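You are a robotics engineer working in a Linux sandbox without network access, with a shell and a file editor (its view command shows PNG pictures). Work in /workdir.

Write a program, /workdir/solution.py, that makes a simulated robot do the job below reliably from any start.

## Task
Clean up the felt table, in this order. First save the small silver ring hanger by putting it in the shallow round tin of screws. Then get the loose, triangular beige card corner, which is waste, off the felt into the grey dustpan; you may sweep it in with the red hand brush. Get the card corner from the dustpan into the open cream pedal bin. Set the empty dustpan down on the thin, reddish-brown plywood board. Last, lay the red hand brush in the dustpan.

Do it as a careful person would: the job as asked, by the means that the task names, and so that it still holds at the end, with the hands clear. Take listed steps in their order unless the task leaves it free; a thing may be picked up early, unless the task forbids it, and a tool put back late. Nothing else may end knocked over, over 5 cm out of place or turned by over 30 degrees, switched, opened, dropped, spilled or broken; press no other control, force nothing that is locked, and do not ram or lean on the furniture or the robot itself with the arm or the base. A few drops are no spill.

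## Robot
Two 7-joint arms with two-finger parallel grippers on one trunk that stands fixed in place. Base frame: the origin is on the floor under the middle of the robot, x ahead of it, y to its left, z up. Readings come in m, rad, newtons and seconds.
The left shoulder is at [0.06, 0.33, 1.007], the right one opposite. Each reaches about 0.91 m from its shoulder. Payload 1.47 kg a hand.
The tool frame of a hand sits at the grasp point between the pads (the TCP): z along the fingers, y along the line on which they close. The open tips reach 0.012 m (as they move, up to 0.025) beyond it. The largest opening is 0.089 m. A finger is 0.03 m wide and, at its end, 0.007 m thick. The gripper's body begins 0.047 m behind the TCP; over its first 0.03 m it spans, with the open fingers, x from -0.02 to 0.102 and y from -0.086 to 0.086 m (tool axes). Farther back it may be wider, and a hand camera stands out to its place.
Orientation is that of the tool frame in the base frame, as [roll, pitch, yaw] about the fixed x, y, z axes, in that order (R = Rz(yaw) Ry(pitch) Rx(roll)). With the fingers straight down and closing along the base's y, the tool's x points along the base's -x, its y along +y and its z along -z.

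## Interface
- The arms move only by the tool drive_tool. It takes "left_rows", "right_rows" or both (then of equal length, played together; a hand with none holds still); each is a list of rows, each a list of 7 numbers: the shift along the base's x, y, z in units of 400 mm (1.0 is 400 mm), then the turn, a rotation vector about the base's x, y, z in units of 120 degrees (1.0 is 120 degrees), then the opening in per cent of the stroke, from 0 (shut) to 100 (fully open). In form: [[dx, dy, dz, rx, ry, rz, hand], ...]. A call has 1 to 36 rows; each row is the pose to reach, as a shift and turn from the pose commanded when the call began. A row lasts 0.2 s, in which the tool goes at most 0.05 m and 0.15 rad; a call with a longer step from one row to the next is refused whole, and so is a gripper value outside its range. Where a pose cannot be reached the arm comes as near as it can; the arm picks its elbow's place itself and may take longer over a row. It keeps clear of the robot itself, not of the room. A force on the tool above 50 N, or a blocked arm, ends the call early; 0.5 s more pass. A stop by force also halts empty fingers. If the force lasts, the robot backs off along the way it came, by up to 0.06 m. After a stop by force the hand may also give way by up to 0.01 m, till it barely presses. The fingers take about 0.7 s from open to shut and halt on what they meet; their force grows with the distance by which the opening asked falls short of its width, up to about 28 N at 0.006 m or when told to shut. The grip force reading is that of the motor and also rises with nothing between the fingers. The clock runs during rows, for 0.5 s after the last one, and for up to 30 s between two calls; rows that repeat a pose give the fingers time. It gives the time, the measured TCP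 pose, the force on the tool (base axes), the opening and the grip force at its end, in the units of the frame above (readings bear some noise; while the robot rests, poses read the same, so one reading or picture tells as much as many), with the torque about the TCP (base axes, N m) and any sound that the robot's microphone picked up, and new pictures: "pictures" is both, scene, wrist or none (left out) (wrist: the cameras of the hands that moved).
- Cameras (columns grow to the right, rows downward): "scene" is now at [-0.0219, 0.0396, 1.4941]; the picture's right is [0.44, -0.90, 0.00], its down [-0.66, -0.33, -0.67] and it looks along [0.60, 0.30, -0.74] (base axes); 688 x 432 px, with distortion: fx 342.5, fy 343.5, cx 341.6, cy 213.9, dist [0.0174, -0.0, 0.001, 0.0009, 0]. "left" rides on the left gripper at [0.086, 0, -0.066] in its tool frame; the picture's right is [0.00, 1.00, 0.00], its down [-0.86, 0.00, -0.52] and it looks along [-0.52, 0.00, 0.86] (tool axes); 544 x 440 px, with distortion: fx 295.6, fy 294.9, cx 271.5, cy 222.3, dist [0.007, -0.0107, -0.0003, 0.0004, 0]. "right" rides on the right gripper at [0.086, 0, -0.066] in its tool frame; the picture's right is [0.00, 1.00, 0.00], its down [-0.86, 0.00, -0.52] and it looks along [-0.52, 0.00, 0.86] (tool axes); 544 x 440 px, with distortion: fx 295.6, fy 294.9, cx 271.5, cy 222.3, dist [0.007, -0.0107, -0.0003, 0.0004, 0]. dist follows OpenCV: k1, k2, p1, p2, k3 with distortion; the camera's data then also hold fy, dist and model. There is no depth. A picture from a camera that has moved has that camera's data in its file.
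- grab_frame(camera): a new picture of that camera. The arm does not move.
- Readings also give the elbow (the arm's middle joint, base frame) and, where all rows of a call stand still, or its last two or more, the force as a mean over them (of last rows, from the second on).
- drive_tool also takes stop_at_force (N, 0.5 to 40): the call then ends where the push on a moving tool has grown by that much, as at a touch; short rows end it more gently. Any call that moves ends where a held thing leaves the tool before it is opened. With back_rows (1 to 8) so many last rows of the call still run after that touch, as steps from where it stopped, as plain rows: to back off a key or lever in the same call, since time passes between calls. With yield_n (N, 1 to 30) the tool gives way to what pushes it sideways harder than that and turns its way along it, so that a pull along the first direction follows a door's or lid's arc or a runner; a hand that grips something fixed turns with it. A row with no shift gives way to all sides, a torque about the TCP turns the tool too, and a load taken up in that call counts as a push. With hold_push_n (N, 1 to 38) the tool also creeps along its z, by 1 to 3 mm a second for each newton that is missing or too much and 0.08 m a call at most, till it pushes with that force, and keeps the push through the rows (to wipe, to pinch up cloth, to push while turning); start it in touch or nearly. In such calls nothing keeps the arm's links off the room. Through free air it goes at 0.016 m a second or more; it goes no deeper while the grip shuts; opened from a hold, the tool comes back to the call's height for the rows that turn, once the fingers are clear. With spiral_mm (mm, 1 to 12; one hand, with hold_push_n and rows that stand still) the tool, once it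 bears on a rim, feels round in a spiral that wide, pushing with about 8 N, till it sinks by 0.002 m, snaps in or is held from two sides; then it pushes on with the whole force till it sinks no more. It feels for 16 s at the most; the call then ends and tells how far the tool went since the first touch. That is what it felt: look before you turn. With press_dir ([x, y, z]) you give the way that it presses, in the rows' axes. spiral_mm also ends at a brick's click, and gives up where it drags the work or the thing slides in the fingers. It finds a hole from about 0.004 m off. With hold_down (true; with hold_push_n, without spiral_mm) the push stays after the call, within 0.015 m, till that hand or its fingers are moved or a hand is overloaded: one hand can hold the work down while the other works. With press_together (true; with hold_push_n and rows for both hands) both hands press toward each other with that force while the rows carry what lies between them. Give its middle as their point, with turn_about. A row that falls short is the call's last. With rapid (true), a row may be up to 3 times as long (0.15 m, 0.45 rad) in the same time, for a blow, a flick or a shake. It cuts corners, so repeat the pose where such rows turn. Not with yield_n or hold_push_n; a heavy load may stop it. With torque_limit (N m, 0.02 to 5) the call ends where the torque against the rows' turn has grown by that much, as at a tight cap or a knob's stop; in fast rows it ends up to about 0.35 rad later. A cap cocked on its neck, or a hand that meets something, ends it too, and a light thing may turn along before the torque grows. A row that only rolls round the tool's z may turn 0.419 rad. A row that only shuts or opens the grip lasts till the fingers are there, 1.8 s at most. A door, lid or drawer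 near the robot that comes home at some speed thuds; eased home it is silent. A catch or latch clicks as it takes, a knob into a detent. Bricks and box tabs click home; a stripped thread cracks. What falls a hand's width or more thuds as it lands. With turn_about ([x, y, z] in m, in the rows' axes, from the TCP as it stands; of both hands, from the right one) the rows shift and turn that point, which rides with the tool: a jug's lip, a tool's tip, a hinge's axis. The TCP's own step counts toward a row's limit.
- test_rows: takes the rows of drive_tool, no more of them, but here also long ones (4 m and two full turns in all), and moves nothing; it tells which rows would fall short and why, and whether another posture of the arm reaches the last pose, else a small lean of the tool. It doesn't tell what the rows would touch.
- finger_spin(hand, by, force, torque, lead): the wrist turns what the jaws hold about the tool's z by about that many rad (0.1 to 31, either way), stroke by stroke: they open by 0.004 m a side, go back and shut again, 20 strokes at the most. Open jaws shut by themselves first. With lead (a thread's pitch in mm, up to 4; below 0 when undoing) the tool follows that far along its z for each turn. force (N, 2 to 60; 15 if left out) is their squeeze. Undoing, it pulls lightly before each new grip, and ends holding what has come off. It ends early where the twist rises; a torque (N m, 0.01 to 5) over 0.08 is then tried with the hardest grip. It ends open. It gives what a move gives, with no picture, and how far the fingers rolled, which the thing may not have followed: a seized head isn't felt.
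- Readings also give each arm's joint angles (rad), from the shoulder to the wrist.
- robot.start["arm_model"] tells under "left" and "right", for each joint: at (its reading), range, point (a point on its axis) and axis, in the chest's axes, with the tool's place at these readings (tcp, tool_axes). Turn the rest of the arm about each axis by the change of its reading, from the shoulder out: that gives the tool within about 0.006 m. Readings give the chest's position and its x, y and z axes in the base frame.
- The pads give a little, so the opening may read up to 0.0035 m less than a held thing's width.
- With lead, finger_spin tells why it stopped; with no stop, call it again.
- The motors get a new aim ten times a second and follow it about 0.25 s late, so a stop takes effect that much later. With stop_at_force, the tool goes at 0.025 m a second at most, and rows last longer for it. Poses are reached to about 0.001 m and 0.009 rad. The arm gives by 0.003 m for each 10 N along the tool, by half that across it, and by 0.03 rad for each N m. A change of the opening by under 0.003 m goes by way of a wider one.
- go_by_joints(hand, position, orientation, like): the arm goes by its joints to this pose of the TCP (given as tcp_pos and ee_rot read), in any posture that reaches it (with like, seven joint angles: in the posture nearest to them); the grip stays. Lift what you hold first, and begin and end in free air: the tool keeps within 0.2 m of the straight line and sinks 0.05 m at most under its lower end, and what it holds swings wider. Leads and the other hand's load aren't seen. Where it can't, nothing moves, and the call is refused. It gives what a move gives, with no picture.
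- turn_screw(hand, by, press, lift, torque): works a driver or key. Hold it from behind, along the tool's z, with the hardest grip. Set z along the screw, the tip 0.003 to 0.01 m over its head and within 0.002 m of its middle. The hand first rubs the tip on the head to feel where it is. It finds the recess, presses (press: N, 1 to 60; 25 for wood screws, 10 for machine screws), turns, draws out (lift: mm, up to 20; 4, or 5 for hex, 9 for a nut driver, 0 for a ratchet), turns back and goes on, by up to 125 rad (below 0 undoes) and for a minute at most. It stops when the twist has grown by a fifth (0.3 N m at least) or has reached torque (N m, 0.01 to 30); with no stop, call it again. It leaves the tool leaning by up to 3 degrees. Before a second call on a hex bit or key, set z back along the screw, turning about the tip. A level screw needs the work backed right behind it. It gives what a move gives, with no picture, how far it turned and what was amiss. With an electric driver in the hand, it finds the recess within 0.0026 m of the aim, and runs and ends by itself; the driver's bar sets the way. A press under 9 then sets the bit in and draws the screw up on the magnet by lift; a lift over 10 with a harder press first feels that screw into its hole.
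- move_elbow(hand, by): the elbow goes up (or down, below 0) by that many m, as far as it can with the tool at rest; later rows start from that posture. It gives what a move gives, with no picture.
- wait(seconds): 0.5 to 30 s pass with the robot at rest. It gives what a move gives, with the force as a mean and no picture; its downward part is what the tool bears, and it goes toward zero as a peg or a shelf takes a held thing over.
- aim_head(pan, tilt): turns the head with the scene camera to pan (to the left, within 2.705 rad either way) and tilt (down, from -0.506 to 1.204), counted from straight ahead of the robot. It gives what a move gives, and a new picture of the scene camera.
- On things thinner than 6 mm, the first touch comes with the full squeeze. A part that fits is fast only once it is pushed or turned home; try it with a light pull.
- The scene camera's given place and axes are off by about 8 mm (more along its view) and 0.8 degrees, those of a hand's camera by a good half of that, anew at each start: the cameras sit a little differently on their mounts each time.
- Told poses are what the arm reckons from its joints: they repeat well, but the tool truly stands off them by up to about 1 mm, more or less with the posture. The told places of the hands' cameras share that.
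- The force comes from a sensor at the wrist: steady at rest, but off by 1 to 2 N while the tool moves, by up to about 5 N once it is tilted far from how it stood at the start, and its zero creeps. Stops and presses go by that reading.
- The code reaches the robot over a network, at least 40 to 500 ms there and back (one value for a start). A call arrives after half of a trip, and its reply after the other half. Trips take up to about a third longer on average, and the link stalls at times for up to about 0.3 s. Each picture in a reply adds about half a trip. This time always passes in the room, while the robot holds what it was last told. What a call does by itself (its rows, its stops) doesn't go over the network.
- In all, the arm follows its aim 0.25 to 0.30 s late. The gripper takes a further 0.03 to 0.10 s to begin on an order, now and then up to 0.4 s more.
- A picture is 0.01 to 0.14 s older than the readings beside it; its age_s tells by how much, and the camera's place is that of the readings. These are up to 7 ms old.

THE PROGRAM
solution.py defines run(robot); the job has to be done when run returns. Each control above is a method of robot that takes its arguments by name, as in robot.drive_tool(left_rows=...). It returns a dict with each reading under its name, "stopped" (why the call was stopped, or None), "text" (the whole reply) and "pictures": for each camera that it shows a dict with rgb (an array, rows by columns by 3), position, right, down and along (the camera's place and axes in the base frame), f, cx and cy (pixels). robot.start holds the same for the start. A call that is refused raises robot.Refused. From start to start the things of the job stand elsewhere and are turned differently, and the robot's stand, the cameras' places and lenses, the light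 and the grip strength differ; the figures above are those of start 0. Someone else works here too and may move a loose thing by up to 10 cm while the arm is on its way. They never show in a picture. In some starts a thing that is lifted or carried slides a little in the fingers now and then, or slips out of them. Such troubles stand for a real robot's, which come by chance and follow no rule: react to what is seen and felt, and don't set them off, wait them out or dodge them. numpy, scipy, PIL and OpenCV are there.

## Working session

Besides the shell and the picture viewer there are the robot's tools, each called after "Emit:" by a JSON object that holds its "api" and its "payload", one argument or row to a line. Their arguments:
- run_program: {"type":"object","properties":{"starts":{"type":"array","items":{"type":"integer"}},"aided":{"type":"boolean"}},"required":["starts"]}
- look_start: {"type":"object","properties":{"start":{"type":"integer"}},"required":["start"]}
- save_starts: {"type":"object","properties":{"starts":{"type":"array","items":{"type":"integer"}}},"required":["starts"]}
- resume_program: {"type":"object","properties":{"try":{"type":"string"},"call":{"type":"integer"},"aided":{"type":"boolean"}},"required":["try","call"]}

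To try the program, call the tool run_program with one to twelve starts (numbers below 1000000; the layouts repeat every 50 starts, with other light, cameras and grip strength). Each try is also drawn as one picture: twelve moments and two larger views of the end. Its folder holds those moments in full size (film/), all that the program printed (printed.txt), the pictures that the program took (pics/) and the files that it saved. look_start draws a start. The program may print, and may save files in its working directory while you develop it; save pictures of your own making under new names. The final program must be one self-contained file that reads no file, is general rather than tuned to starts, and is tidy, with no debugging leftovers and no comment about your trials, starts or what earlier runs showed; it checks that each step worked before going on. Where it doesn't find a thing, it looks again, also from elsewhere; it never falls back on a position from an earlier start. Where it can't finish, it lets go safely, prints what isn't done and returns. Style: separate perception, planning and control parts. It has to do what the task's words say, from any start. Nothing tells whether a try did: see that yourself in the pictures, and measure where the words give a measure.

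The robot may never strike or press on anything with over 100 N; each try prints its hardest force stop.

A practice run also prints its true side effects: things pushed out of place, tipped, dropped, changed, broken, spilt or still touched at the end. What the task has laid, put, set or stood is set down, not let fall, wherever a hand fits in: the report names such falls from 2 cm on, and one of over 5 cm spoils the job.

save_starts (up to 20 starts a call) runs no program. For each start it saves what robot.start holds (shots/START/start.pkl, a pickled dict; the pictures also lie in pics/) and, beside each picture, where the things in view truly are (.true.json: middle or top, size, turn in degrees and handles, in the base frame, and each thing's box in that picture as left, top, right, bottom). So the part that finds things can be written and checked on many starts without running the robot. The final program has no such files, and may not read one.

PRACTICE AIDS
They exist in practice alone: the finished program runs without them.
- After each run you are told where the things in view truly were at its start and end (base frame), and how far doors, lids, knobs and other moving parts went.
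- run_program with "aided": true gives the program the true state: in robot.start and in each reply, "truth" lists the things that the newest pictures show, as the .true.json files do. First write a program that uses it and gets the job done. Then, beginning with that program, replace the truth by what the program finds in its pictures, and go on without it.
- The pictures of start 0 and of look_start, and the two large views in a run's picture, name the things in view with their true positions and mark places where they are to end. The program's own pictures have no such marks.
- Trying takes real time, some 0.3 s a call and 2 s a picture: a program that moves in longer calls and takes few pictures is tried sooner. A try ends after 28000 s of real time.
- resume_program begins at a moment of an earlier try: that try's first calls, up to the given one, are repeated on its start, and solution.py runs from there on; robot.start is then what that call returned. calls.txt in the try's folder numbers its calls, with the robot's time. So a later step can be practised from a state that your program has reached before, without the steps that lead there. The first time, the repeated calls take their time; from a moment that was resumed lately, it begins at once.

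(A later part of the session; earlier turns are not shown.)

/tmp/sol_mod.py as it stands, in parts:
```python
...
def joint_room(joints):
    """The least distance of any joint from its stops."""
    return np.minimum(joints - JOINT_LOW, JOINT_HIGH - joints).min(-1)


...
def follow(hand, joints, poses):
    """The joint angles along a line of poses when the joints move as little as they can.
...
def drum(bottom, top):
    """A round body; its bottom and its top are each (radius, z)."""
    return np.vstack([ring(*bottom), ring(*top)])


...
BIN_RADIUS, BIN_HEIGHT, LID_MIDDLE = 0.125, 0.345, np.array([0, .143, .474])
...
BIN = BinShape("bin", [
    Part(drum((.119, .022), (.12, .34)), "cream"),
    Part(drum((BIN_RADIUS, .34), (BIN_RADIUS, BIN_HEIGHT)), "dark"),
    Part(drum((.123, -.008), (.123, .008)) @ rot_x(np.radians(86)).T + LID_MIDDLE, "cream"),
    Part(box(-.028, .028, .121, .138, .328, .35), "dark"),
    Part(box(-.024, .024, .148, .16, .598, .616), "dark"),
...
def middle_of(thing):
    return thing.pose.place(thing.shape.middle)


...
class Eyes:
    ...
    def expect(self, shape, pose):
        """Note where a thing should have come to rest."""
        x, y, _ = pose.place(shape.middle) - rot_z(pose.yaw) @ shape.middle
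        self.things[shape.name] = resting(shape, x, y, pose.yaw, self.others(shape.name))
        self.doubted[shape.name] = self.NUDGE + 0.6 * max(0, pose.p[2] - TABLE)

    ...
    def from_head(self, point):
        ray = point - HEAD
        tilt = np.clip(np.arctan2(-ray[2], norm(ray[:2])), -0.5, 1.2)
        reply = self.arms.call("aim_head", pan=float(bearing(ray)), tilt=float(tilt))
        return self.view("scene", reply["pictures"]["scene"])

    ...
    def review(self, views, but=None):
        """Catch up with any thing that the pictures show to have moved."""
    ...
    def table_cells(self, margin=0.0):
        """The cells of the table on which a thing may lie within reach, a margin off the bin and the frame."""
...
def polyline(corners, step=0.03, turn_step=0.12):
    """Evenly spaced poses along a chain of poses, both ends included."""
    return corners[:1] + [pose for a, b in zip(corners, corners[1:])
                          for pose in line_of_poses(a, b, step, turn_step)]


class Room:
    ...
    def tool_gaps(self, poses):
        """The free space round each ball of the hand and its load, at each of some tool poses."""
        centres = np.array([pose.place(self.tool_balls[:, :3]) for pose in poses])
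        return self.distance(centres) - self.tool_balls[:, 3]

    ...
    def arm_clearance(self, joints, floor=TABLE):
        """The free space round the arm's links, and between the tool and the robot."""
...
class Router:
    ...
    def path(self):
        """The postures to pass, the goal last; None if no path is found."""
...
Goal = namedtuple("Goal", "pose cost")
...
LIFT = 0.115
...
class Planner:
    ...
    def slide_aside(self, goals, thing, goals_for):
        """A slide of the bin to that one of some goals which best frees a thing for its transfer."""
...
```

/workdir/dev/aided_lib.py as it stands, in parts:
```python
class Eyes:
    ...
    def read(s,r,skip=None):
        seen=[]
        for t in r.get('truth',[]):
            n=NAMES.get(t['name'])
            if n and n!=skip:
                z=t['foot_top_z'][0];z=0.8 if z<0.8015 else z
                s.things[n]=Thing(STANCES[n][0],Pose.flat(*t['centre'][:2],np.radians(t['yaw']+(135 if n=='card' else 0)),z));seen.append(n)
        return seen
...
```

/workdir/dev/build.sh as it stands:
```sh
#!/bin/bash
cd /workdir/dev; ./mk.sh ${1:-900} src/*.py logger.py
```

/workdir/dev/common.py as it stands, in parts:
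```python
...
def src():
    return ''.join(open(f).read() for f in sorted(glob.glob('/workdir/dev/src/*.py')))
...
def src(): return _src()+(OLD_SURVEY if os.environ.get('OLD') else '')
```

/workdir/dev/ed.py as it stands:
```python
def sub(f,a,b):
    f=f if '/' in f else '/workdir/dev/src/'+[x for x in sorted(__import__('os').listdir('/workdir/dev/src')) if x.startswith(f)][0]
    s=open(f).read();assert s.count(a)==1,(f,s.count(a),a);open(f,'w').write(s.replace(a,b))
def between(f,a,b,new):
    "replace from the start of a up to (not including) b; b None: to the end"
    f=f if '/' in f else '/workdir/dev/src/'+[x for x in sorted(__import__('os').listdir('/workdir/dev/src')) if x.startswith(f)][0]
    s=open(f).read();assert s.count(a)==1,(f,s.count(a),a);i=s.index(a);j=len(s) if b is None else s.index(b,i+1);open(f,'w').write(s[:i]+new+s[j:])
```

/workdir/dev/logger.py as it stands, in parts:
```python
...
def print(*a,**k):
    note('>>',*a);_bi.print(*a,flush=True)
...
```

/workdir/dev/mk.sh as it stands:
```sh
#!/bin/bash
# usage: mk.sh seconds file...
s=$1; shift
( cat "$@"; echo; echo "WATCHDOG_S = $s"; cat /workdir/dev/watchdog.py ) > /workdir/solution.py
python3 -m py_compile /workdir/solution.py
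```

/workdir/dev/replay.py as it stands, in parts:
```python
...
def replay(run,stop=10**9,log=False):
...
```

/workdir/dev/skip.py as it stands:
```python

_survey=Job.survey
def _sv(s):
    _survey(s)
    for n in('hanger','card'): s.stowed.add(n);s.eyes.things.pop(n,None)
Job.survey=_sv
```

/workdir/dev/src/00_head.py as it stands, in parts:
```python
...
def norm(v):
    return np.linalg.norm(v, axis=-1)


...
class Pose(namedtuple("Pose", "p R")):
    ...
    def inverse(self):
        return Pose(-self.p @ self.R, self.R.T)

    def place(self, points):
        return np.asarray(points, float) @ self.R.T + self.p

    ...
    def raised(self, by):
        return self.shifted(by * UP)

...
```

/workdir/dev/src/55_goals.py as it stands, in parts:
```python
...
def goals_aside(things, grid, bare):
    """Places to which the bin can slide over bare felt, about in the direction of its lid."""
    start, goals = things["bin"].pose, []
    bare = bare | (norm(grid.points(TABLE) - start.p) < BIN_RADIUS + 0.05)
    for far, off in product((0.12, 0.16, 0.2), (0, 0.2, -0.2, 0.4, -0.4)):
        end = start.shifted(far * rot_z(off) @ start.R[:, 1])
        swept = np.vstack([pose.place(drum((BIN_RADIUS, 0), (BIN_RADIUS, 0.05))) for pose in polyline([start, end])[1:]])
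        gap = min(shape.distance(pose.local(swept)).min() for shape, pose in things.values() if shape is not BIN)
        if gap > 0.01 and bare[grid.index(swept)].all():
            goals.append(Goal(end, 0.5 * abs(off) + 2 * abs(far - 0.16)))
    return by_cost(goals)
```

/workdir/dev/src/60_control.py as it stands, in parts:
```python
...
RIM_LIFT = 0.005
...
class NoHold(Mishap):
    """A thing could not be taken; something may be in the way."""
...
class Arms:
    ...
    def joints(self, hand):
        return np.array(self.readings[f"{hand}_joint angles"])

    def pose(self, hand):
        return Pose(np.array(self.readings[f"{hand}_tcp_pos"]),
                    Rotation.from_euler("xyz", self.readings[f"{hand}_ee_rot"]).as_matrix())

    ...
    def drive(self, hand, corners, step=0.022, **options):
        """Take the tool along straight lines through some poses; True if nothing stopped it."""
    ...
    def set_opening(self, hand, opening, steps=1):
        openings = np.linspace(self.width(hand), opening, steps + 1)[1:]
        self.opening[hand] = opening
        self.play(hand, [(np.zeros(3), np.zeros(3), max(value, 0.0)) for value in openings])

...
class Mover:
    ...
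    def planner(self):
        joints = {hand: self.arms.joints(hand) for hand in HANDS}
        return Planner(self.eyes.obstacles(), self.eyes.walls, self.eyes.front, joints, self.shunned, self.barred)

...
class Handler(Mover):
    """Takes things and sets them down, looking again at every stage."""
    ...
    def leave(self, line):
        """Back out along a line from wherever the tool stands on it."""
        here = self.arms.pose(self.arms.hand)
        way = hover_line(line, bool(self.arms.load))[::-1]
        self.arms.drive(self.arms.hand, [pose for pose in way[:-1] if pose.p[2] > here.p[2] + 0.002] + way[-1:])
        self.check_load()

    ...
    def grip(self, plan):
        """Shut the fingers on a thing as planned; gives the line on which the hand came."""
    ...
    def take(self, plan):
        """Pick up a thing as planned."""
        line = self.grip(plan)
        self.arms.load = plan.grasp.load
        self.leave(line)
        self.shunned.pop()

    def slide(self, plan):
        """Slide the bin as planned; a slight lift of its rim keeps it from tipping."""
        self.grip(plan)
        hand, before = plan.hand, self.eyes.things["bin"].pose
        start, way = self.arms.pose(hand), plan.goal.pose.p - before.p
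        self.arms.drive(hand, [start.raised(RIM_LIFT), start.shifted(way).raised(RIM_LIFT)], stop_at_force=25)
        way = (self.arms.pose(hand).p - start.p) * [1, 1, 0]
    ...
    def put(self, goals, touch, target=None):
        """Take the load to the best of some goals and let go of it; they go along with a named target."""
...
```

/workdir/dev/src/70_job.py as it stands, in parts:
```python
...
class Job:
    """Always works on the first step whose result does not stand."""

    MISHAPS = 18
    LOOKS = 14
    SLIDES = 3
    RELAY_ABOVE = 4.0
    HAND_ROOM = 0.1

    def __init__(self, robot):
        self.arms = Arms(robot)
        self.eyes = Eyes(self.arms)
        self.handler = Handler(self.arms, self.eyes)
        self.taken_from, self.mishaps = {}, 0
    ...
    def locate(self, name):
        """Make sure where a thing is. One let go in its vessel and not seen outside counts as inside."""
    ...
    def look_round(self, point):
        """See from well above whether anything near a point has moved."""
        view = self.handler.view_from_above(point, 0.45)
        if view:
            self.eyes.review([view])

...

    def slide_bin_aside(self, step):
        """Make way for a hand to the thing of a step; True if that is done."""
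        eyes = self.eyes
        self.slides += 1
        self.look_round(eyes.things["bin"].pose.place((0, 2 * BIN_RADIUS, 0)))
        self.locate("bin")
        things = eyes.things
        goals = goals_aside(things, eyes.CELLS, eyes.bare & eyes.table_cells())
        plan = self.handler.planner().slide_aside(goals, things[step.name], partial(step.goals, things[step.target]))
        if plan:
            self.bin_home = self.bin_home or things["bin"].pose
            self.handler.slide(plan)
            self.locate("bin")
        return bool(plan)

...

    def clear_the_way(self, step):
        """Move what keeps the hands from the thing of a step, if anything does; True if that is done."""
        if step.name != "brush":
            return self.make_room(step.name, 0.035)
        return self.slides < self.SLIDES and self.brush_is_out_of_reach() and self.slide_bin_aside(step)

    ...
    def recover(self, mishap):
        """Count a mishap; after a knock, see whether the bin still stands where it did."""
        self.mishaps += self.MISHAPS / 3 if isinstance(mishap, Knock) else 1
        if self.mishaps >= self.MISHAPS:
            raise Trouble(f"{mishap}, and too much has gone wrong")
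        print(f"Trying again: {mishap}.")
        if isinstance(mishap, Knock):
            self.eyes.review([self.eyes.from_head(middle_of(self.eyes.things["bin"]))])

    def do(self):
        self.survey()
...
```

```bash
cd /workdir/runs; grep -n "SLIDE" -B14 -A48 054_start96/log.txt | grep -v "go_by\|aim_h" | cut -c1-190 | head -130
```

```text
91- 55    0.0 grab_ left
92-  transfer left c4.5 g0.7 x0.13 lean 58 roll 0 1.4s
93-  transfer None 0.4s
94-  transfer None 0.4s
95-  transfer left c4.2 g0.7 x0.13 lean 58 roll 0 1.3s
96-  transfer None 0.3s
97-  transfer None 0.6s
98-  transfer left c3.9 g0.8 x0.13 lean 46 roll 12 1.5s
99-  transfer None 1.6s
100-  transfer None 0.2s
101-  transfer None 0.3s
102-  transfer left c3.3 g0.9 x0.13 lean 58 roll 0 0.7s
103-  slide_aside 11 goals 0.09470680951222725 9.8s
104-===== take bin None
105:>> SLIDE left 0.09 [-0.015 -0.199  0.   ]
106- 56  110.1 drive l p[0.564 0.112 1.153] w0.0600 g0 F[ 0.3  0.2 -0.2] 
107-  route 4 0.03 [0.079 0.066] 1.6s
116- 65    0.0 grab_ left
117-  find bin 3/-1
118- 66  124.0 drive l p[0.457 0.53  1.246] w0.0600 g0 F[0.2 0.2 0. ] 
119->> Trying again: the way down is not free.
120-  can_take False 0.7s
121-  vantage [1.053 0.452 0.838] 0.45 left 0.1s
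122- 67  125.8 drive l p[0.457 0.53  1.246] w0.0888 g0 F[ 0.3  0.  -0.2] 
123-  route 4 0.03 [0.042 0.037] 0.8s
131- 75    0.0 grab_ left
132-  can_take False 0.4s
133-  vantage [0.574 0.18  0.8  ] 0.45 left 0.1s
134- 76  137.2 drive l p[0.764 0.2   1.182] w0.0888 g0 F[ 0.5 -0.3 -0.2] 
137- 79    0.0 grab_ left
138-  transfer left c5.0 g0.7 x0.13 lean 58 roll 0 1.3s
139-  transfer None 0.4s
140-  transfer left c4.1 g0.7 x0.13 lean 58 roll 0 1.9s
141-  transfer None 0.6s
142-  transfer None 1.8s
143-  transfer None 0.3s
144-  transfer None 0.4s
145-  transfer left c3.9 g0.8 x0.11 lean 61 roll 22 1.8s
146-  transfer None 1.4s
147-  transfer None 0.2s
148-  transfer None 0.3s
149-  transfer left c3.5 g0.9 x0.13 lean 58 roll 0 1.4s
150-  slide_aside 12 goals 0.1387292344004158 13.0s
151-===== take bin None
152:>> SLIDE left 0.14 [-0.015 -0.199  0.   ]
153- 80  153.8 drive l p[0.563 0.119 1.152] w0.0600 g0 F[ 0.3  0.  -0.3] 
154-  route 4 0.03 [0.08  0.053] 0.7s
163- 89    0.0 grab_ left
164-  find bin 0/-1
165- 90  168.9 drive l p[0.457 0.527 1.171] w0.0600 g0 F[0.4 0.  0. ] 
166- 91    0.0 grab_ left
167-  find bin 3/-1
168- 92  171.6 drive l p[0.457 0.529 1.132] w0.0600 g0 F[ 0.4  0.  -0.1] 
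169- 93  174.3 drive l p[0.459 0.525 1.131] w0.0084 g29 F[ 1.3 -6.3  0. ] 
170- 94  183.2 drive l p[0.441 0.334 1.133] w0.0084 g27 F[ 0.7  7.2 -6.2]  [bin (0.489, 0.229, 0.973, -153.0, 0) rel[-0.03   0.118  0.155]]
171- 95  184.1 drive l p[0.442 0.335 1.132] w0.0088 g28 F[ 1.9  7.8 -5.7] 
172- 96  186.8 drive l p[0.442 0.337 1.131] w0.0596 g0 F[ 0.2  0.  -0.1] 
173- 97  188.8 drive l p[0.441 0.328 1.25 ] w0.0596 g0 F[ 0.4  0.4 -0.2] 
174-===== look bin None
175- 98    0.0 grab_ left
176-  find bin 4/-8
177-  can_take True 0.1s
178-  transfer left c4.0 g0.7 x0.13 lean 58 roll 0 2.0s
179-===== take brush None
180- 99  192.7 drive l p[0.441 0.328 1.249] w0.0608 g0 F[ 0.4  0.  -0.2] 
186-105    0.0 grab_ left
187-  find brush 4/0
188-106  204.6 drive l p[0.923 0.422 0.9  ] w0.0608 g0 F[1.1 0.4 0.4] 
189-107    0.0 grab_ left
190-  find brush 4/0
191-108  207.5 drive l p[0.923 0.421 0.859] w0.0608 g0 F[0.7 0.1 0.3] 
192-109  209.8 drive l p[0.923 0.421 0.859] w0.0360 g28 F[0.5 0.1 0. ] 
193-110  211.8 drive l p[0.922 0.421 0.973] w0.0360 g28 F[ 0.3 -0.1 -2.4]  [brush (1.052, 0.454, 0.952, -166.0, 1) rel[ 0.053 -0.002  0.124]]
194-===== put brush dustpan
195-  route 6 0.03 [0.047 0.042] 0.2s
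--
205-120    0.0 grab_ left
206-  find dustpan 2/0
207-121  232.7 drive l p[0.778 0.081 0.906] w0.0360 g28 F[ 0.7  0.1 -2.6]  [brush (0.873, 0.176, 0.883, -136.0, 1) rel[ 0.052 -0.002  0.126]]
208-122    0.0 grab_ left
209-  find dustpan 1/-0
210-123  235.9 drive l p[0.777 0.083 0.867] w0.0360 g27 F[ 0.6  0.4 -0.2] STOP stopped in row 3 (left hand): the force on the tool changed by as much as was asked; the commanded pose now li 
211-124  237.6 drive l p[0.777 0.083 0.867] w0.0564 g0 F[ 0.4 -0.1 -0.3] 
212-125  240.7 drive l p[0.754 0.018 0.981] w0.0564 g0 F[ 0.4 -0.1 -0.3] 
213-===== look brush None
214-126    0.0 grab_ left
215-  find brush 3/1
216-===== take bin None
217:>> SLIDE left 0.16 [0.009 0.178 0.   ]
218-127  244.0 drive l p[0.754 0.018 0.981] w0.0604 g0 F[ 0.5 -0.1 -0.3] 
219-  route 4 0.03 [0.043 0.056] 1.3s
229-137    0.0 grab_ left
230-  find bin 6/-8
231-138  263.3 drive l p[0.447 0.344 1.171] w0.0604 g0 F[ 0.5 -0.1  0. ] 
232-139    0.0 grab_ left
233-  find bin 1/-8
234-140  266.9 drive l p[0.452 0.341 1.131] w0.0604 g0 F[ 0.5 -0.2 -0.3] 
235-141  269.6 drive l p[0.452 0.342 1.131] w0.0060 g28 F[-0.3  0.5 -0.3] 
236-142  277.8 drive l p[0.459 0.52  1.131] w0.0048 g27 F[-0.5 -7.6 -8.3]  [bin (0.5, 0.41, 0.972, -151.0, 0) rel[0.007 0.116 0.16 ]]
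237-143  278.7 drive l p[0.459 0.52  1.131] w0.0048 g26 F[ 0.6 -5.8 -7.4] 
238-144  281.0 drive l p[0.459 0.521 1.132] w0.0600 g0 F[ 0.2 -0.2 -0.2] 
239-145  282.9 drive l p[0.459 0.524 1.25 ] w0.0600 g0 F[ 0.5 -0.2 -0.5] 
240-===== look bin None
241-146    0.0 grab_ left
242-  find bin 4/-10
243-===== end None None
247->> The table is cleaned up.
```

```bash
cd /workdir/dev; cat replay.py; grep -n "^def fit" -A75 src/35*.py; cd ../runs; for d in 0{2,3,4}*_start{0,50,100}; do [ -f $d/printed.txt ] && echo $d $(grep -c "not free" $d/printed.txt) $(grep -c "cannot be" $d/printed.txt); done
```

```text
"replay.py RUN: feeds the logged replies of a run to the present source, as long as the kinds of calls agree"
import sys,os;sys.path.insert(0,'/workdir/dev')
from common import *; from logs import entries
class Diverged(BaseException): pass
def replies(run):
    out=[];pics=[e['file'] for e in entries(run)]
    with open(f'/workdir/runs/{run}/replies.pkl','rb') as f:
        for _ in range(5000):
            try: out.append(pickle.load(f))
            except EOFError: break
    for c,a,r in out:
        for p in ((r or {}).get('pictures') or {}).values(): p['file']=pics.pop(0)
    return out
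class Robot:
    class Refused(Exception): pass
    def __init__(s,run,stop=10**9): s.R=replies(run);s.k=0;s.stop=stop;s.start=s.full(s.R[0][2])
    def full(s,r):
        for p in (r.get('pictures') or {}).values(): p['rgb']=cv2.imread(p['file'])[...,::-1].copy()
        return r
    def __getattr__(s,name):
        def f(**a):
            s.k+=1
            if s.k>=min(len(s.R),s.stop) or s.R[s.k][0]!=name: raise Diverged(s.k,name)
            if s.R[s.k][2] is None: raise s.Refused('as logged')
            return s.full(s.R[s.k][2])
        return f
def replay(run,stop=10**9,log=False):
    "the module and the job as they stand when call number `stop` is asked for"
    import types
    text=src()+(open('/workdir/dev/logger.py').read() if log else '');open('/tmp/sol_mod.py','w').write(text);S=types.ModuleType('sol');exec(compile(text,'/tmp/sol_mod.py','exec'),S.__dict__)
    os.makedirs('/tmp/rp',exist_ok=True);os.chdir('/tmp/rp');robot=Robot(run,stop);job=S.Job(robot)
    try: job.do()
    except Diverged as e: print('stopped at',e.args)
    except S.Trouble as e: print('TROUBLE',e)
    return S,job
if __name__=='__main__': replay(sys.argv[1],log=True)
169:def fit(thing, backdrops, others, anchor=None):
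170-    """Move and turn a thing till its outline fits the pictures best; None if they do not show it.
171-
172-    Where the pictures leave it open, the thing keeps to the anchor, its last known pose.
173-    """
174-    shape, level = thing.shape, thing.pose.p[2]
175-    if max(share_in_sight(backdrop, thing) for backdrop in backdrops) < 0.1:
176-        return None
177-    windows = [(EdgeWindow if by_edges(shape, backdrop.view) else Window)(backdrop, thing) for backdrop in backdrops]
178-    arm = 0.6 * norm(shape.corners[:, :2]).max()
179-    area = sum(window.tally(thing.pose)[0] for window in windows)
180-
181-    def score(state):
182-        pose = Pose.flat(state[0], state[1], state[2] / arm, level)
183-        off = [*(pose.p - anchor.p)[:2], arm * wrap(pose.yaw - anchor.yaw)] if anchor else 0
184-        return sum(window.score(pose) for window in windows) - area * np.minimum(np.abs(off), 0.03).sum()
185-
186-    state, axes = np.array([*thing.pose.p[:2], thing.pose.yaw * arm]), rot_z(thing.pose.yaw).T
187-    if shape is TIN or shape is BIN and all(window.view.close for window in windows):
188-        axes = axes[:2]
189-    elif shape is BIN and thing.pose is not anchor:
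190-        state = climb(score, state, 0.012, axes[:2])
191-        state = max((state + (0, 0, yaw * arm) for yaw in wrap(turns(60))), key=score)
192-    elif shape is PAN and any(by_edges(shape, window.view) for window in windows):
193-        state = max((state + step @ axes[:2] for step in product(np.linspace(-0.024, 0.024, 7), repeat=2)), key=score)
194-    state = climb(score, state, min(0.012, 0.25 * shape.radius), axes)
195-    found = resting(shape, state[0], state[1], state[2] / arm, others)
196-    inside, fitting, around, clear = sum(window.tally(found.pose) for window in windows)
197-    seen = max(share_in_sight(window.backdrop, found) for window in windows)
198-    return Sighting(found, score(state), fitting / max(inside, 20), clear / max(around, 20), seen)
199-
200-
201-def climb(score, state, step, axes):
202-    """A local maximum, found by trial steps that shrink."""
203-    best = score(state)
204-    for _ in range(60):
205-        before = state
206-        for axis in axes:
207-            for trial in (state + step * axis, state - step * axis):
208-                value = score(trial)
209-                if value > best:
210-                    best, state = value, trial
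211-                    break
212-        if state is before:
213-            step /= 2
214-            if step < 0.0003:
215-                break
216-        elif score(2 * state - before) > best:
217-            state = 2 * state - before
218-            best = score(state)
219-    return state
220-
221-
222-def plan_scores(shape, backdrops, grid, yaws):
223-    """For each turn and place of a low thing, how well the pictures, laid flat, match its plan."""
224-    half = int(norm(shape.corners[:, :2]).max() / grid.cell) + 10
225-    layers = {}
226-    for part, low, high in zip(shape.parts, shape.lows[:, 2], shape.highs[:, 2]):
227-        if part.colour != "dark":
228-            layers.setdefault((part.colour, round((0.8 * low + 0.2 * high) / 0.02) * 0.02), []).append(part)
229-    maps = {(colour, z): flat_map(backdrops, [b.evidence(colour) for b in backdrops], grid.points(TABLE + z))
230-            for colour, z in layers}
231-    clutter = flat_map(backdrops, [(1 - b.match) * b.open for b in backdrops], grid.points(TABLE))
232-    clutter_weight = 0.7 if shape.radius > 0.1 else 2.0
233-    scores = np.zeros((len(yaws), *grid.shape), np.float32)
234-    for score, yaw in zip(scores, yaws):
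235-        whole = np.zeros((2 * half + 1,) * 2, bool)
236-        for key, parts in layers.items():
237-            plan = np.zeros(whole.shape, np.uint8)
238-            for part in parts:
239-                paint(plan, (part.points @ rot_z(yaw).T)[:, 1::-1] / grid.cell + half, 1)
240-            score += correlate(maps[key], plan)
241-            whole |= plan > 0
242-        rim = grow(whole, 8 if shape.radius < 0.1 else 5) & ~grow(whole, 3)
243-        score -= correlate(clutter, rim * clutter_weight * whole.sum() / rim.sum())
244-    return scores
027_start50 1 0
049_start0 1 1
```

```bash
cd /workdir/dev; cat > /tmp/e3.py <<'EOF'
import sys; sys.path.insert(0,'/workdir/dev')
from ed import *
between('60','        self.grip(plan)\n        hand, before','        self.shunned.pop()\n\n    def put(','''        self.grip(plan)
        hand = plan.hand
        start = self.arms.pose(hand)
        held = start.inverse() @ self.eyes.things["bin"].pose
        end = plan.goal.pose @ held.inverse()
        self.arms.drive(hand, [start.raised(RIM_LIFT), end.raised(RIM_LIFT), end], stop_at_force=25)
        self.arms.set_opening(hand, plan.grasp.opening, steps=3)
        end = self.arms.pose(hand)
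        self.eyes.expect(BIN, end @ held)
        self.leave([end.raised(LIFT), end])
''')
between('70','    def slide_bin_aside(self, step):','    def clear_the_way(','''    def look_at_bin(self):
        self.eyes.review([self.eyes.from_head(middle_of(self.eyes.things["bin"]))])

    def slide_bin(self, plan):
        self.handler.slide(plan)
        self.locate("bin")
        self.look_at_bin()

    def slide_bin_aside(self, step):
        """Make way for a hand to the thing of a step; True if that is done."""
        eyes = self.eyes
        self.slides += 1
        self.look_round(eyes.things["bin"].pose.place((0, 2 * BIN_RADIUS, 0)))
        self.locate("bin")
        things = eyes.things
        goals = goals_aside(things, eyes.CELLS, eyes.bare & eyes.table_cells())
        plan = self.handler.planner().slide_aside(goals, things[step.name], partial(step.goals, things[step.target]))
        if plan:
            self.bin_home = self.bin_home or things["bin"].pose
            self.slide_bin(plan)
        return bool(plan)

    def bin_is_aside(self):
        return bool(self.bin_home) and norm(self.eyes.things["bin"].pose.p - self.bin_home.p) > 0.025

    def slide_bin_back(self):
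        self.locate("bin")
        plan = self.handler.planner().slide(Goal(self.bin_home, 0))
        if not plan:
            raise NoHold("no hand can slide the bin back")
        self.slide_bin(plan)

''')
sub('70','''            self.eyes.review([self.eyes.from_head(middle_of(self.eyes.things["bin"]))])

    def do''','''            self.look_at_bin()

    def do''')
sub('70','SLIDES = 3','SLIDES = 4')
EOF
cp -r src /tmp/src_054; cat > tfree.py <<'EOF'
import sys,os;sys.path.insert(0,'/workdir/dev')
import common,replay
from common import *
extra='''
_lif=Handler.line_is_free
def lif(self,room,line,taking):
    r=_lif(self,room,line,taking)
    if not r:
        corners=[self.arms.pose(room.hand),*line];P=polyline(corners,.03);track,miss=follow(room.hand,self.arms.joints(room.hand)[None],P)
        print('NOTFREE call',self.arms.robot.k,'end',line[-1].p.round(3),'miss %.4f'%miss[0],'jroom',joint_room(track)[0].round(2),'clear',room.arm_clearance(track)[0].round(3),'tool',room.tool_gaps(polyline(corners,.015)).min().round(4),'q',track[0,-1].round(2),'wall',[round(float(w.offset),3) for w in room.walls])
    return r
Handler.line_is_free=lif
_ap=Handler.approach
def ap(self,visit,load,opening,aim,taking):
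    room=self.planner().room(self.arms.hand,opening,load);P=polyline(visit.line,.03);track,miss=follow(room.hand,visit.entry[None],P)
    print('PLAN',self.arms.robot.k,visit.line[-1].p.round(3),'jroom',joint_room(track)[0].min().round(2),'clear',room.arm_clearance(track)[0].min().round(3),'tool',room.tool_gaps(P).min().round(4),'q',track[0,-1].round(2),'wall',[round(float(w.offset),3) for w in room.walls])
    return _ap(self,visit,load,opening,aim,taking)
Handler.approach=ap
'''
skip=open('/workdir/dev/skip.py').read() if len(sys.argv)>2 else ''
base=common.src();replay.src=lambda:base+skip+extra
replay.replay(sys.argv[1])
EOF
export OMP_NUM_THREADS=1; for s in 0 100 46 96; do timeout 400 python3 tfree.py 054_start$s skip > /tmp/tf$s.txt 2>&1 & done; wait; for s in 0 100 46 96; do echo == $s; cut -c1-260 /tmp/tf$s.txt; done
```

```text
== 0
PLAN 13 [0.688 0.062 0.832] jroom 0.34 clear 0.08 tool 0.0 q [ 0.89  1.72 -2.1   1.02  2.    1.93 -1.57] wall [0.541]
PLAN 24 [0.761 0.201 0.836] jroom 0.43 clear 0.033 tool 0.0 q [ 0.49  1.58 -2.01  0.64  1.94  1.82  1.47] wall [0.541]
NOTFREE call 33 end [0.765 0.196 0.836] miss 0.0049 jroom [0.64 0.63 0.61 0.61 0.59 0.43 0.39 0.27] clear [0.059 0.05  0.042 0.037 0.033 0.031 0.042 0.032] tool 0.0 q [ 0.28  1.48 -1.96  0.22  1.94  1.74  1.63] wall [0.541]
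Trying again: the way down is not free.
PLAN 34 [0.69  0.063 0.832] jroom 0.31 clear 0.08 tool 0.0 q [ 0.86  1.75 -2.17  1.01  2.07  1.96 -1.57] wall [0.541]
Trying again: the dustpan cannot be brought to its place like this.
PLAN 47 [0.454 0.059 0.834] jroom 0.92 clear 0.08 tool 0.0 q [ 1.76  0.55 -1.3   2.24  1.05  0.91 -1.78] wall [0.541]
PLAN 58 [0.764 0.141 0.838] jroom 0.19 clear 0.023 tool 0.0 q [ 0.21  1.48 -2.05  0.14  2.3   1.69 -1.45] wall [0.541]
NOTFREE call 64 end [0.765 0.14  0.838] miss 0.0043 jroom [0.59 0.58 0.57 0.57 0.57 0.51 0.54 0.48] clear [0.053 0.047 0.046 0.045 0.044 0.041 0.044 0.049] tool 0.0 q [ 0.46  1.57 -1.99  0.59  2.19  1.81 -1.6 ] wall [0.541]
Trying again: the way down is not free.
PLAN 65 [0.765 0.14  0.838] jroom 0.2 clear 0.025 tool 0.0 q [ 0.21  1.5  -2.49  0.15  2.74  1.72 -1.41] wall [0.541]
NOTFREE call 69 end [0.766 0.139 0.838] miss 0.0043 jroom [0.41 0.41 0.41 0.42 0.45 0.42 0.42 0.38] clear [0.05  0.045 0.047 0.05  0.051 0.037 0.038 0.042] tool 0.0 q [ 0.39  1.68 -2.4   0.61  2.63  1.9  -1.51] wall [0.541]
Trying again: the way down is not free.
PLAN 70 [0.446 0.056 0.834] jroom 0.9 clear 0.08 tool 0.0 q [ 1.81  0.57 -1.34  2.26  1.07  0.92 -1.78] wall [0.541]
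Trying again: the dustpan cannot be brought to its place like this.
PLAN 83 [0.444 0.061 0.835] jroom 0.71 clear 0.011 tool 0.0 q [ 2.1  -0.17 -1.62  2.45  0.72  0.48 -1.8 ] wall [0.541]
Trying again: the dustpan is not where it was.
PLAN 92 [0.632 0.106 0.834] jroom 0.87 clear 0.08 tool 0.0 q [ 1.19  1.19 -1.27  1.35  0.86  1.38  1.57] wall [0.541]
PLAN 105 [0.763 0.169 0.838] jroom 0.57 clear 0.027 tool 0.0 q [ 0.51  1.49 -1.68  0.7   1.86  1.75 -1.73] wall [0.541]
stopped at (142, 'drive_tool')
== 100
PLAN 21 [0.449 0.059 0.834] jroom 0.84 clear 0.08 tool 0.0 q [ 1.63  0.35 -1.12  2.28  0.84  0.75 -1.66] wall [0.536]
PLAN 29 [0.763 0.144 0.838] jroom 0.45 clear 0.035 tool 0.0 q [ 0.5   1.5  -1.73  0.62  1.93  1.75 -1.66] wall [0.536]
NOTFREE call 34 end [0.766 0.14  0.838] miss 0.0039 jroom [0.73 0.72 0.7  0.68 0.67 0.52 0.52 0.57] clear [0.053 0.047 0.043 0.042 0.039 0.04  0.044 0.051] tool 0.0 q [ 0.47  1.49 -1.67  0.57  1.88  1.72 -1.63] wall [0.536]
Trying again: the way down is not free.
PLAN 35 [0.766 0.14  0.838] jroom 0.2 clear 0.025 tool 0.0 q [ 0.21  1.5  -2.47  0.15  2.72  1.72 -1.41] wall [0.536]
NOTFREE call 39 end [0.766 0.14  0.838] miss 0.0042 jroom [0.42 0.42 0.42 0.43 0.46 0.44 0.43 0.39] clear [0.049 0.045 0.047 0.05  0.051 0.036 0.036 0.041] tool 0.0 q [ 0.39  1.67 -2.38  0.6   2.61  1.9  -1.52] wall [0.536]
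Trying again: the way down is not free.
PLAN 40 [0.446 0.06  0.834] jroom 0.89 clear 0.08 tool 0.0 q [ 1.81  0.54 -1.33  2.27  1.05  0.9  -1.78] wall [0.536]
Trying again: the dustpan cannot be brought to its place like this.
PLAN 50 [0.447 0.063 0.835] jroom 0.79 clear 0.049 tool 0.0 q [ 1.6   0.33 -1.18  2.35  1.22  0.82  1.11] wall [0.536]
PLAN 62 [0.766 0.11  0.839] jroom 0.47 clear 0.031 tool 0.0 q [ 0.5   1.59 -1.86  0.72  2.33  1.82  1.48] wall [0.536]
PLAN 114 [0.578 0.557 1.131] jroom 0.64 clear 0.051 tool 0.0117 q [ 1.86 -0.29 -2.18  1.41 -0.05  1.38  2.37] wall [0.531]
PLAN 134 [0.887 0.582 0.86 ] jroom 0.23 clear 0.03 tool 0.0 q [ 2.67 -1.23 -2.8   0.88  0.2   0.21 -1.33] wall [0.531]
PLAN 149 [0.846 0.087 0.867] jroom 0.54 clear 0.038 tool 0.0 q [-2.24 -1.49  1.86  0.88  0.65  0.68  0.2 ] wall [0.531]
stopped at (171, 'drive_tool')
== 46
PLAN 22 [ 0.401 -0.004  0.834] jroom 0.57 clear 0.051 tool 0.0 q [-0.85  0.78  1.34  2.59 -0.1   0.05 -1.19] wall [0.496]
PLAN 33 [0.748 0.058 0.838] jroom 0.16 clear 0.061 tool 0.0 q [ 0.3   1.57  0.79  0.11 -0.03  1.23 -1.33] wall [0.496]
NOTFREE call 38 end [0.748 0.058 0.838] miss 0.0021 jroom [0.56 0.39 0.29 0.2  0.17 0.16] clear [0.08  0.08  0.08  0.08  0.073 0.06 ] tool 0.0 q [ 0.3   1.57  0.83  0.11 -0.08  1.23 -1.32] wall [0.496]
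PLAN 68 [0.46  0.525 1.131] jroom 0.52 clear 0.08 tool 0.0136 q [-1.83 -0.3   1.16  1.66  0.27  1.6  -0.34] wall [0.496]
PLAN 86 [0.929 0.423 0.859] jroom 0.6 clear 0.029 tool 0.0 q [-0.46  1.46  1.    0.73 -1.89  0.46  1.  ] wall [0.481]
PLAN 99 [0.784 0.014 0.866] jroom 0.78 clear 0.036 tool 0.0 q [ 1.06  1.28 -0.97  1.08 -0.1   0.64  1.41] wall [0.481]
PLAN 121 [0.526 0.346 1.131] jroom 1.0 clear 0.08 tool 0.0136 q [ 1.53  0.21 -1.73  1.59  0.21  1.59  0.14] wall [0.481]
NOTFREE call 128 end [0.526 0.346 1.131] miss 0.0086 jroom [1.   1.   1.21 1.33 1.44 1.32] clear [0.08 0.08 0.08 0.08 0.08 0.08] tool 0.0136 q [ 1.6   0.1  -1.73  1.59  0.1   1.58  0.21] wall [0.481]
NOTFREE call 129 end [0.525 0.349 1.131] miss 0.0106 jroom [1.   1.21 1.33 1.44 1.27] clear [0.08 0.08 0.08 0.08 0.08] tool 0.0136 q [ 1.66  0.08 -1.78  1.59  0.08  1.58  0.21] wall [0.481]
Trying again: the way down is not free.
PLAN 131 [0.525 0.349 1.131] jroom 0.91 clear 0.08 tool 0.0117 q [ 1.75  0.61 -2.14  1.87  0.53  1.36 -0.12] wall [0.481]
== 96
PLAN 13 [0.638 0.006 0.832] jroom 0.41 clear 0.08 tool 0.0 q [ 1.14  1.65 -1.91  1.18  1.78  1.85 -1.57] wall [0.491]
PLAN 24 [0.744 0.128 0.836] jroom 0.16 clear -0.006 tool 0.0 q [ 0.32  1.46 -1.86  0.11  1.85  1.71  1.76] wall [0.491]
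NOTFREE call 33 end [0.746 0.128 0.836] miss 0.0032 jroom [0.69 0.67 0.66 0.64 0.63 0.46 0.51 0.54] clear [0.08  0.08  0.079 0.067 0.052 0.035 0.044 0.058] tool 0.0 q [ 0.59  1.51 -1.81  0.58  1.74  1.75  1.57] wall [0.491]
Trying again: the way down is not free.
PLAN 34 [0.731 0.111 0.836] jroom 0.41 clear 0.037 tool 0.0 q [ 0.66  1.65 -2.14  0.76  2.06  1.89  1.56] wall [0.491]
PLAN 56 [0.458 0.524 1.131] jroom 1.05 clear 0.08 tool 0.0136 q [ 1.34  0.3  -2.01  1.67  0.27  1.6  -0.35] wall [0.491]
NOTFREE call 64 end [0.458 0.524 1.131] miss 0.0027 jroom [1.14 1.13 1.26 1.37 1.43 1.49] clear [0.08  0.08  0.08  0.079 0.069 0.062] tool 0.0136 q [ 0.89 -0.29 -1.13  1.67 -0.26  1.6   0.09] wall [0.491]
NOTFREE call 65 end [0.457 0.53  1.131] miss 0.0031 jroom [1.14 1.27 1.36 1.43 1.49] clear [0.08  0.08  0.067 0.055 0.047] tool 0.0136 q [ 0.89 -0.29 -1.15  1.66 -0.26  1.6   0.08] wall [0.481]
Trying again: the way down is not free.
PLAN 80 [0.457 0.53  1.131] jroom 0.6 clear 0.08 tool 0.0117 q [ 1.76  0.44 -2.45  1.95  0.38  1.3  -0.44] wall [0.481]
PLAN 99 [0.926 0.421 0.859] jroom 0.44 clear 0.043 tool 0.0 q [ 2.61 -1.52 -1.91  0.8  -2.12  0.57  1.01] wall [0.481]
PLAN 110 [0.78  0.085 0.866] jroom 0.49 clear 0.033 tool 0.0 q [ 1.1   1.56 -1.46  1.    0.57  0.94  1.24] wall [0.481]
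PLAN 127 [0.449 0.346 1.131] jroom 0.85 clear 0.08 tool 0.0136 q [ 1.5   0.83 -2.2   1.8   0.67  1.84 -0.36] wall [0.481]
```

```bash
cd /workdir/dev; python3 /tmp/e3.py; cd ../runs; for r in 043 044 045 046 047; do for d in ${r}_start*; do [ -f $d/printed.txt ] && echo -n "${d#*_start}:$(grep -c "Trying again" $d/printed.txt)/$(grep -c "not free" $d/printed.txt) "; done; echo; done; cat 04[3-7]_start*/printed.txt | grep "Trying again" | sort | uniq -c | sort -rn | head -20; cat 047_start44/printed.txt
```

```text
213:0/0 216:0/0 219:0/0 220:1/0 221:0/0 222:0/0 223:0/0 224:0/0 225:2/0 228:0/0 229:0/0 254:2/0 
230:0/0 233:0/0 234:1/0 236:1/0 237:0/0 239:2/0 258:0/0 259:0/0 265:4/1 267:0/0 268:0/0 288:1/1 
251:0/0 252:0/0 253:0/0 255:0/0 256:2/0 257:0/0 260:1/1 276:0/0 309:1/0 315:0/0 325:0/0 359:0/0 
261:1/0 262:0/0 263:0/0 266:0/0 269:0/0 270:0/0 271:3/2 272:1/0 273:0/0 274:0/0 275:0/0 277:1/1 
40:1/1 41:0/0 42:0/0 43:0/0 44:17/0 45:0/0 46:17/0 47:0/0 48:1/0 49:4/4 
     32 Trying again: no hand can take the brush to the dustpan.
     11 Trying again: the way down is not free.
      7 Trying again: the dustpan slipped out of the fingers.
      4 Trying again: something has moved.
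      2 Trying again: the dustpan is not where it was.
      2 Trying again: the brush slipped out of the fingers.
      2 Trying again: no free way for the arm.
      1 Trying again: the hanger slipped out of the fingers.
      1 Trying again: the dustpan cannot be brought to its place like this.
      1 Trying again: the brush is not where it was.
      1 Trying again: the arm does not take a posture.
Trying again: the dustpan slipped out of the fingers.
Trying again: the brush slipped out of the fingers.
Trying again: no hand can take the brush to the dustpan.
Trying again: no hand can take the brush to the dustpan.
Trying again: no hand can take the brush to the dustpan.
Trying again: no hand can take the brush to the dustpan.
Trying again: no hand can take the brush to the dustpan.
Trying again: no hand can take the brush to the dustpan.
Trying again: no hand can take the brush to the dustpan.
Trying again: no hand can take the brush to the dustpan.
Trying again: no hand can take the brush to the dustpan.
Trying again: no hand can take the brush to the dustpan.
Trying again: no hand can take the brush to the dustpan.
Trying again: no hand can take the brush to the dustpan.
Trying again: no hand can take the brush to the dustpan.
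Trying again: no hand can take the brush to the dustpan.
Trying again: no hand can take the brush to the dustpan.
Stopping: no hand can take the brush to the dustpan, and too much has gone wrong.
Not done: lay the brush in the dustpan.
```

```bash
cd /workdir/dev; cat src/*.py > /tmp/all.py; awk 'length>120{print FILENAME": "FNR": "length}' src/*.py; python3 -m pyflakes /tmp/all.py 2>/dev/null; python3 - <<'EOF'
import re,collections
s=open('/tmp/all.py').read()
names=set(re.findall(r'^\s*def (\w+)',s,re.M))|set(re.findall(r'^\s*([A-Z_]{3,})\b *[=,]',s,re.M))|set(re.findall(r'^class (\w+)',s,re.M))
c=collections.Counter(re.findall(r'\w+',s))
print([n for n in names if c[n]<2])
EOF
grep -n "swept = " src/55*.py
```

```text
src/55_goals.py: 123: 121
['__matmul__']
123:        swept = np.vstack([pose.place(drum((BIN_RADIUS, 0), (BIN_RADIUS, 0.05))) for pose in polyline([start, end])[1:]])
```

```bash
cd /workdir/dev; python3 - <<'EOF'
import sys; sys.path.insert(0,'/workdir/dev')
from ed import *
sub('55','''    start, goals = things["bin"].pose, []
''','''    start, foot, goals = things["bin"].pose, drum((BIN_RADIUS, 0), (BIN_RADIUS, 0.05)), []
''')
sub('55','pose.place(drum((BIN_RADIUS, 0), (BIN_RADIUS, 0.05))) for pose','pose.place(foot) for pose')
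EOF
./build.sh 1200
```

```text
(no output)
```

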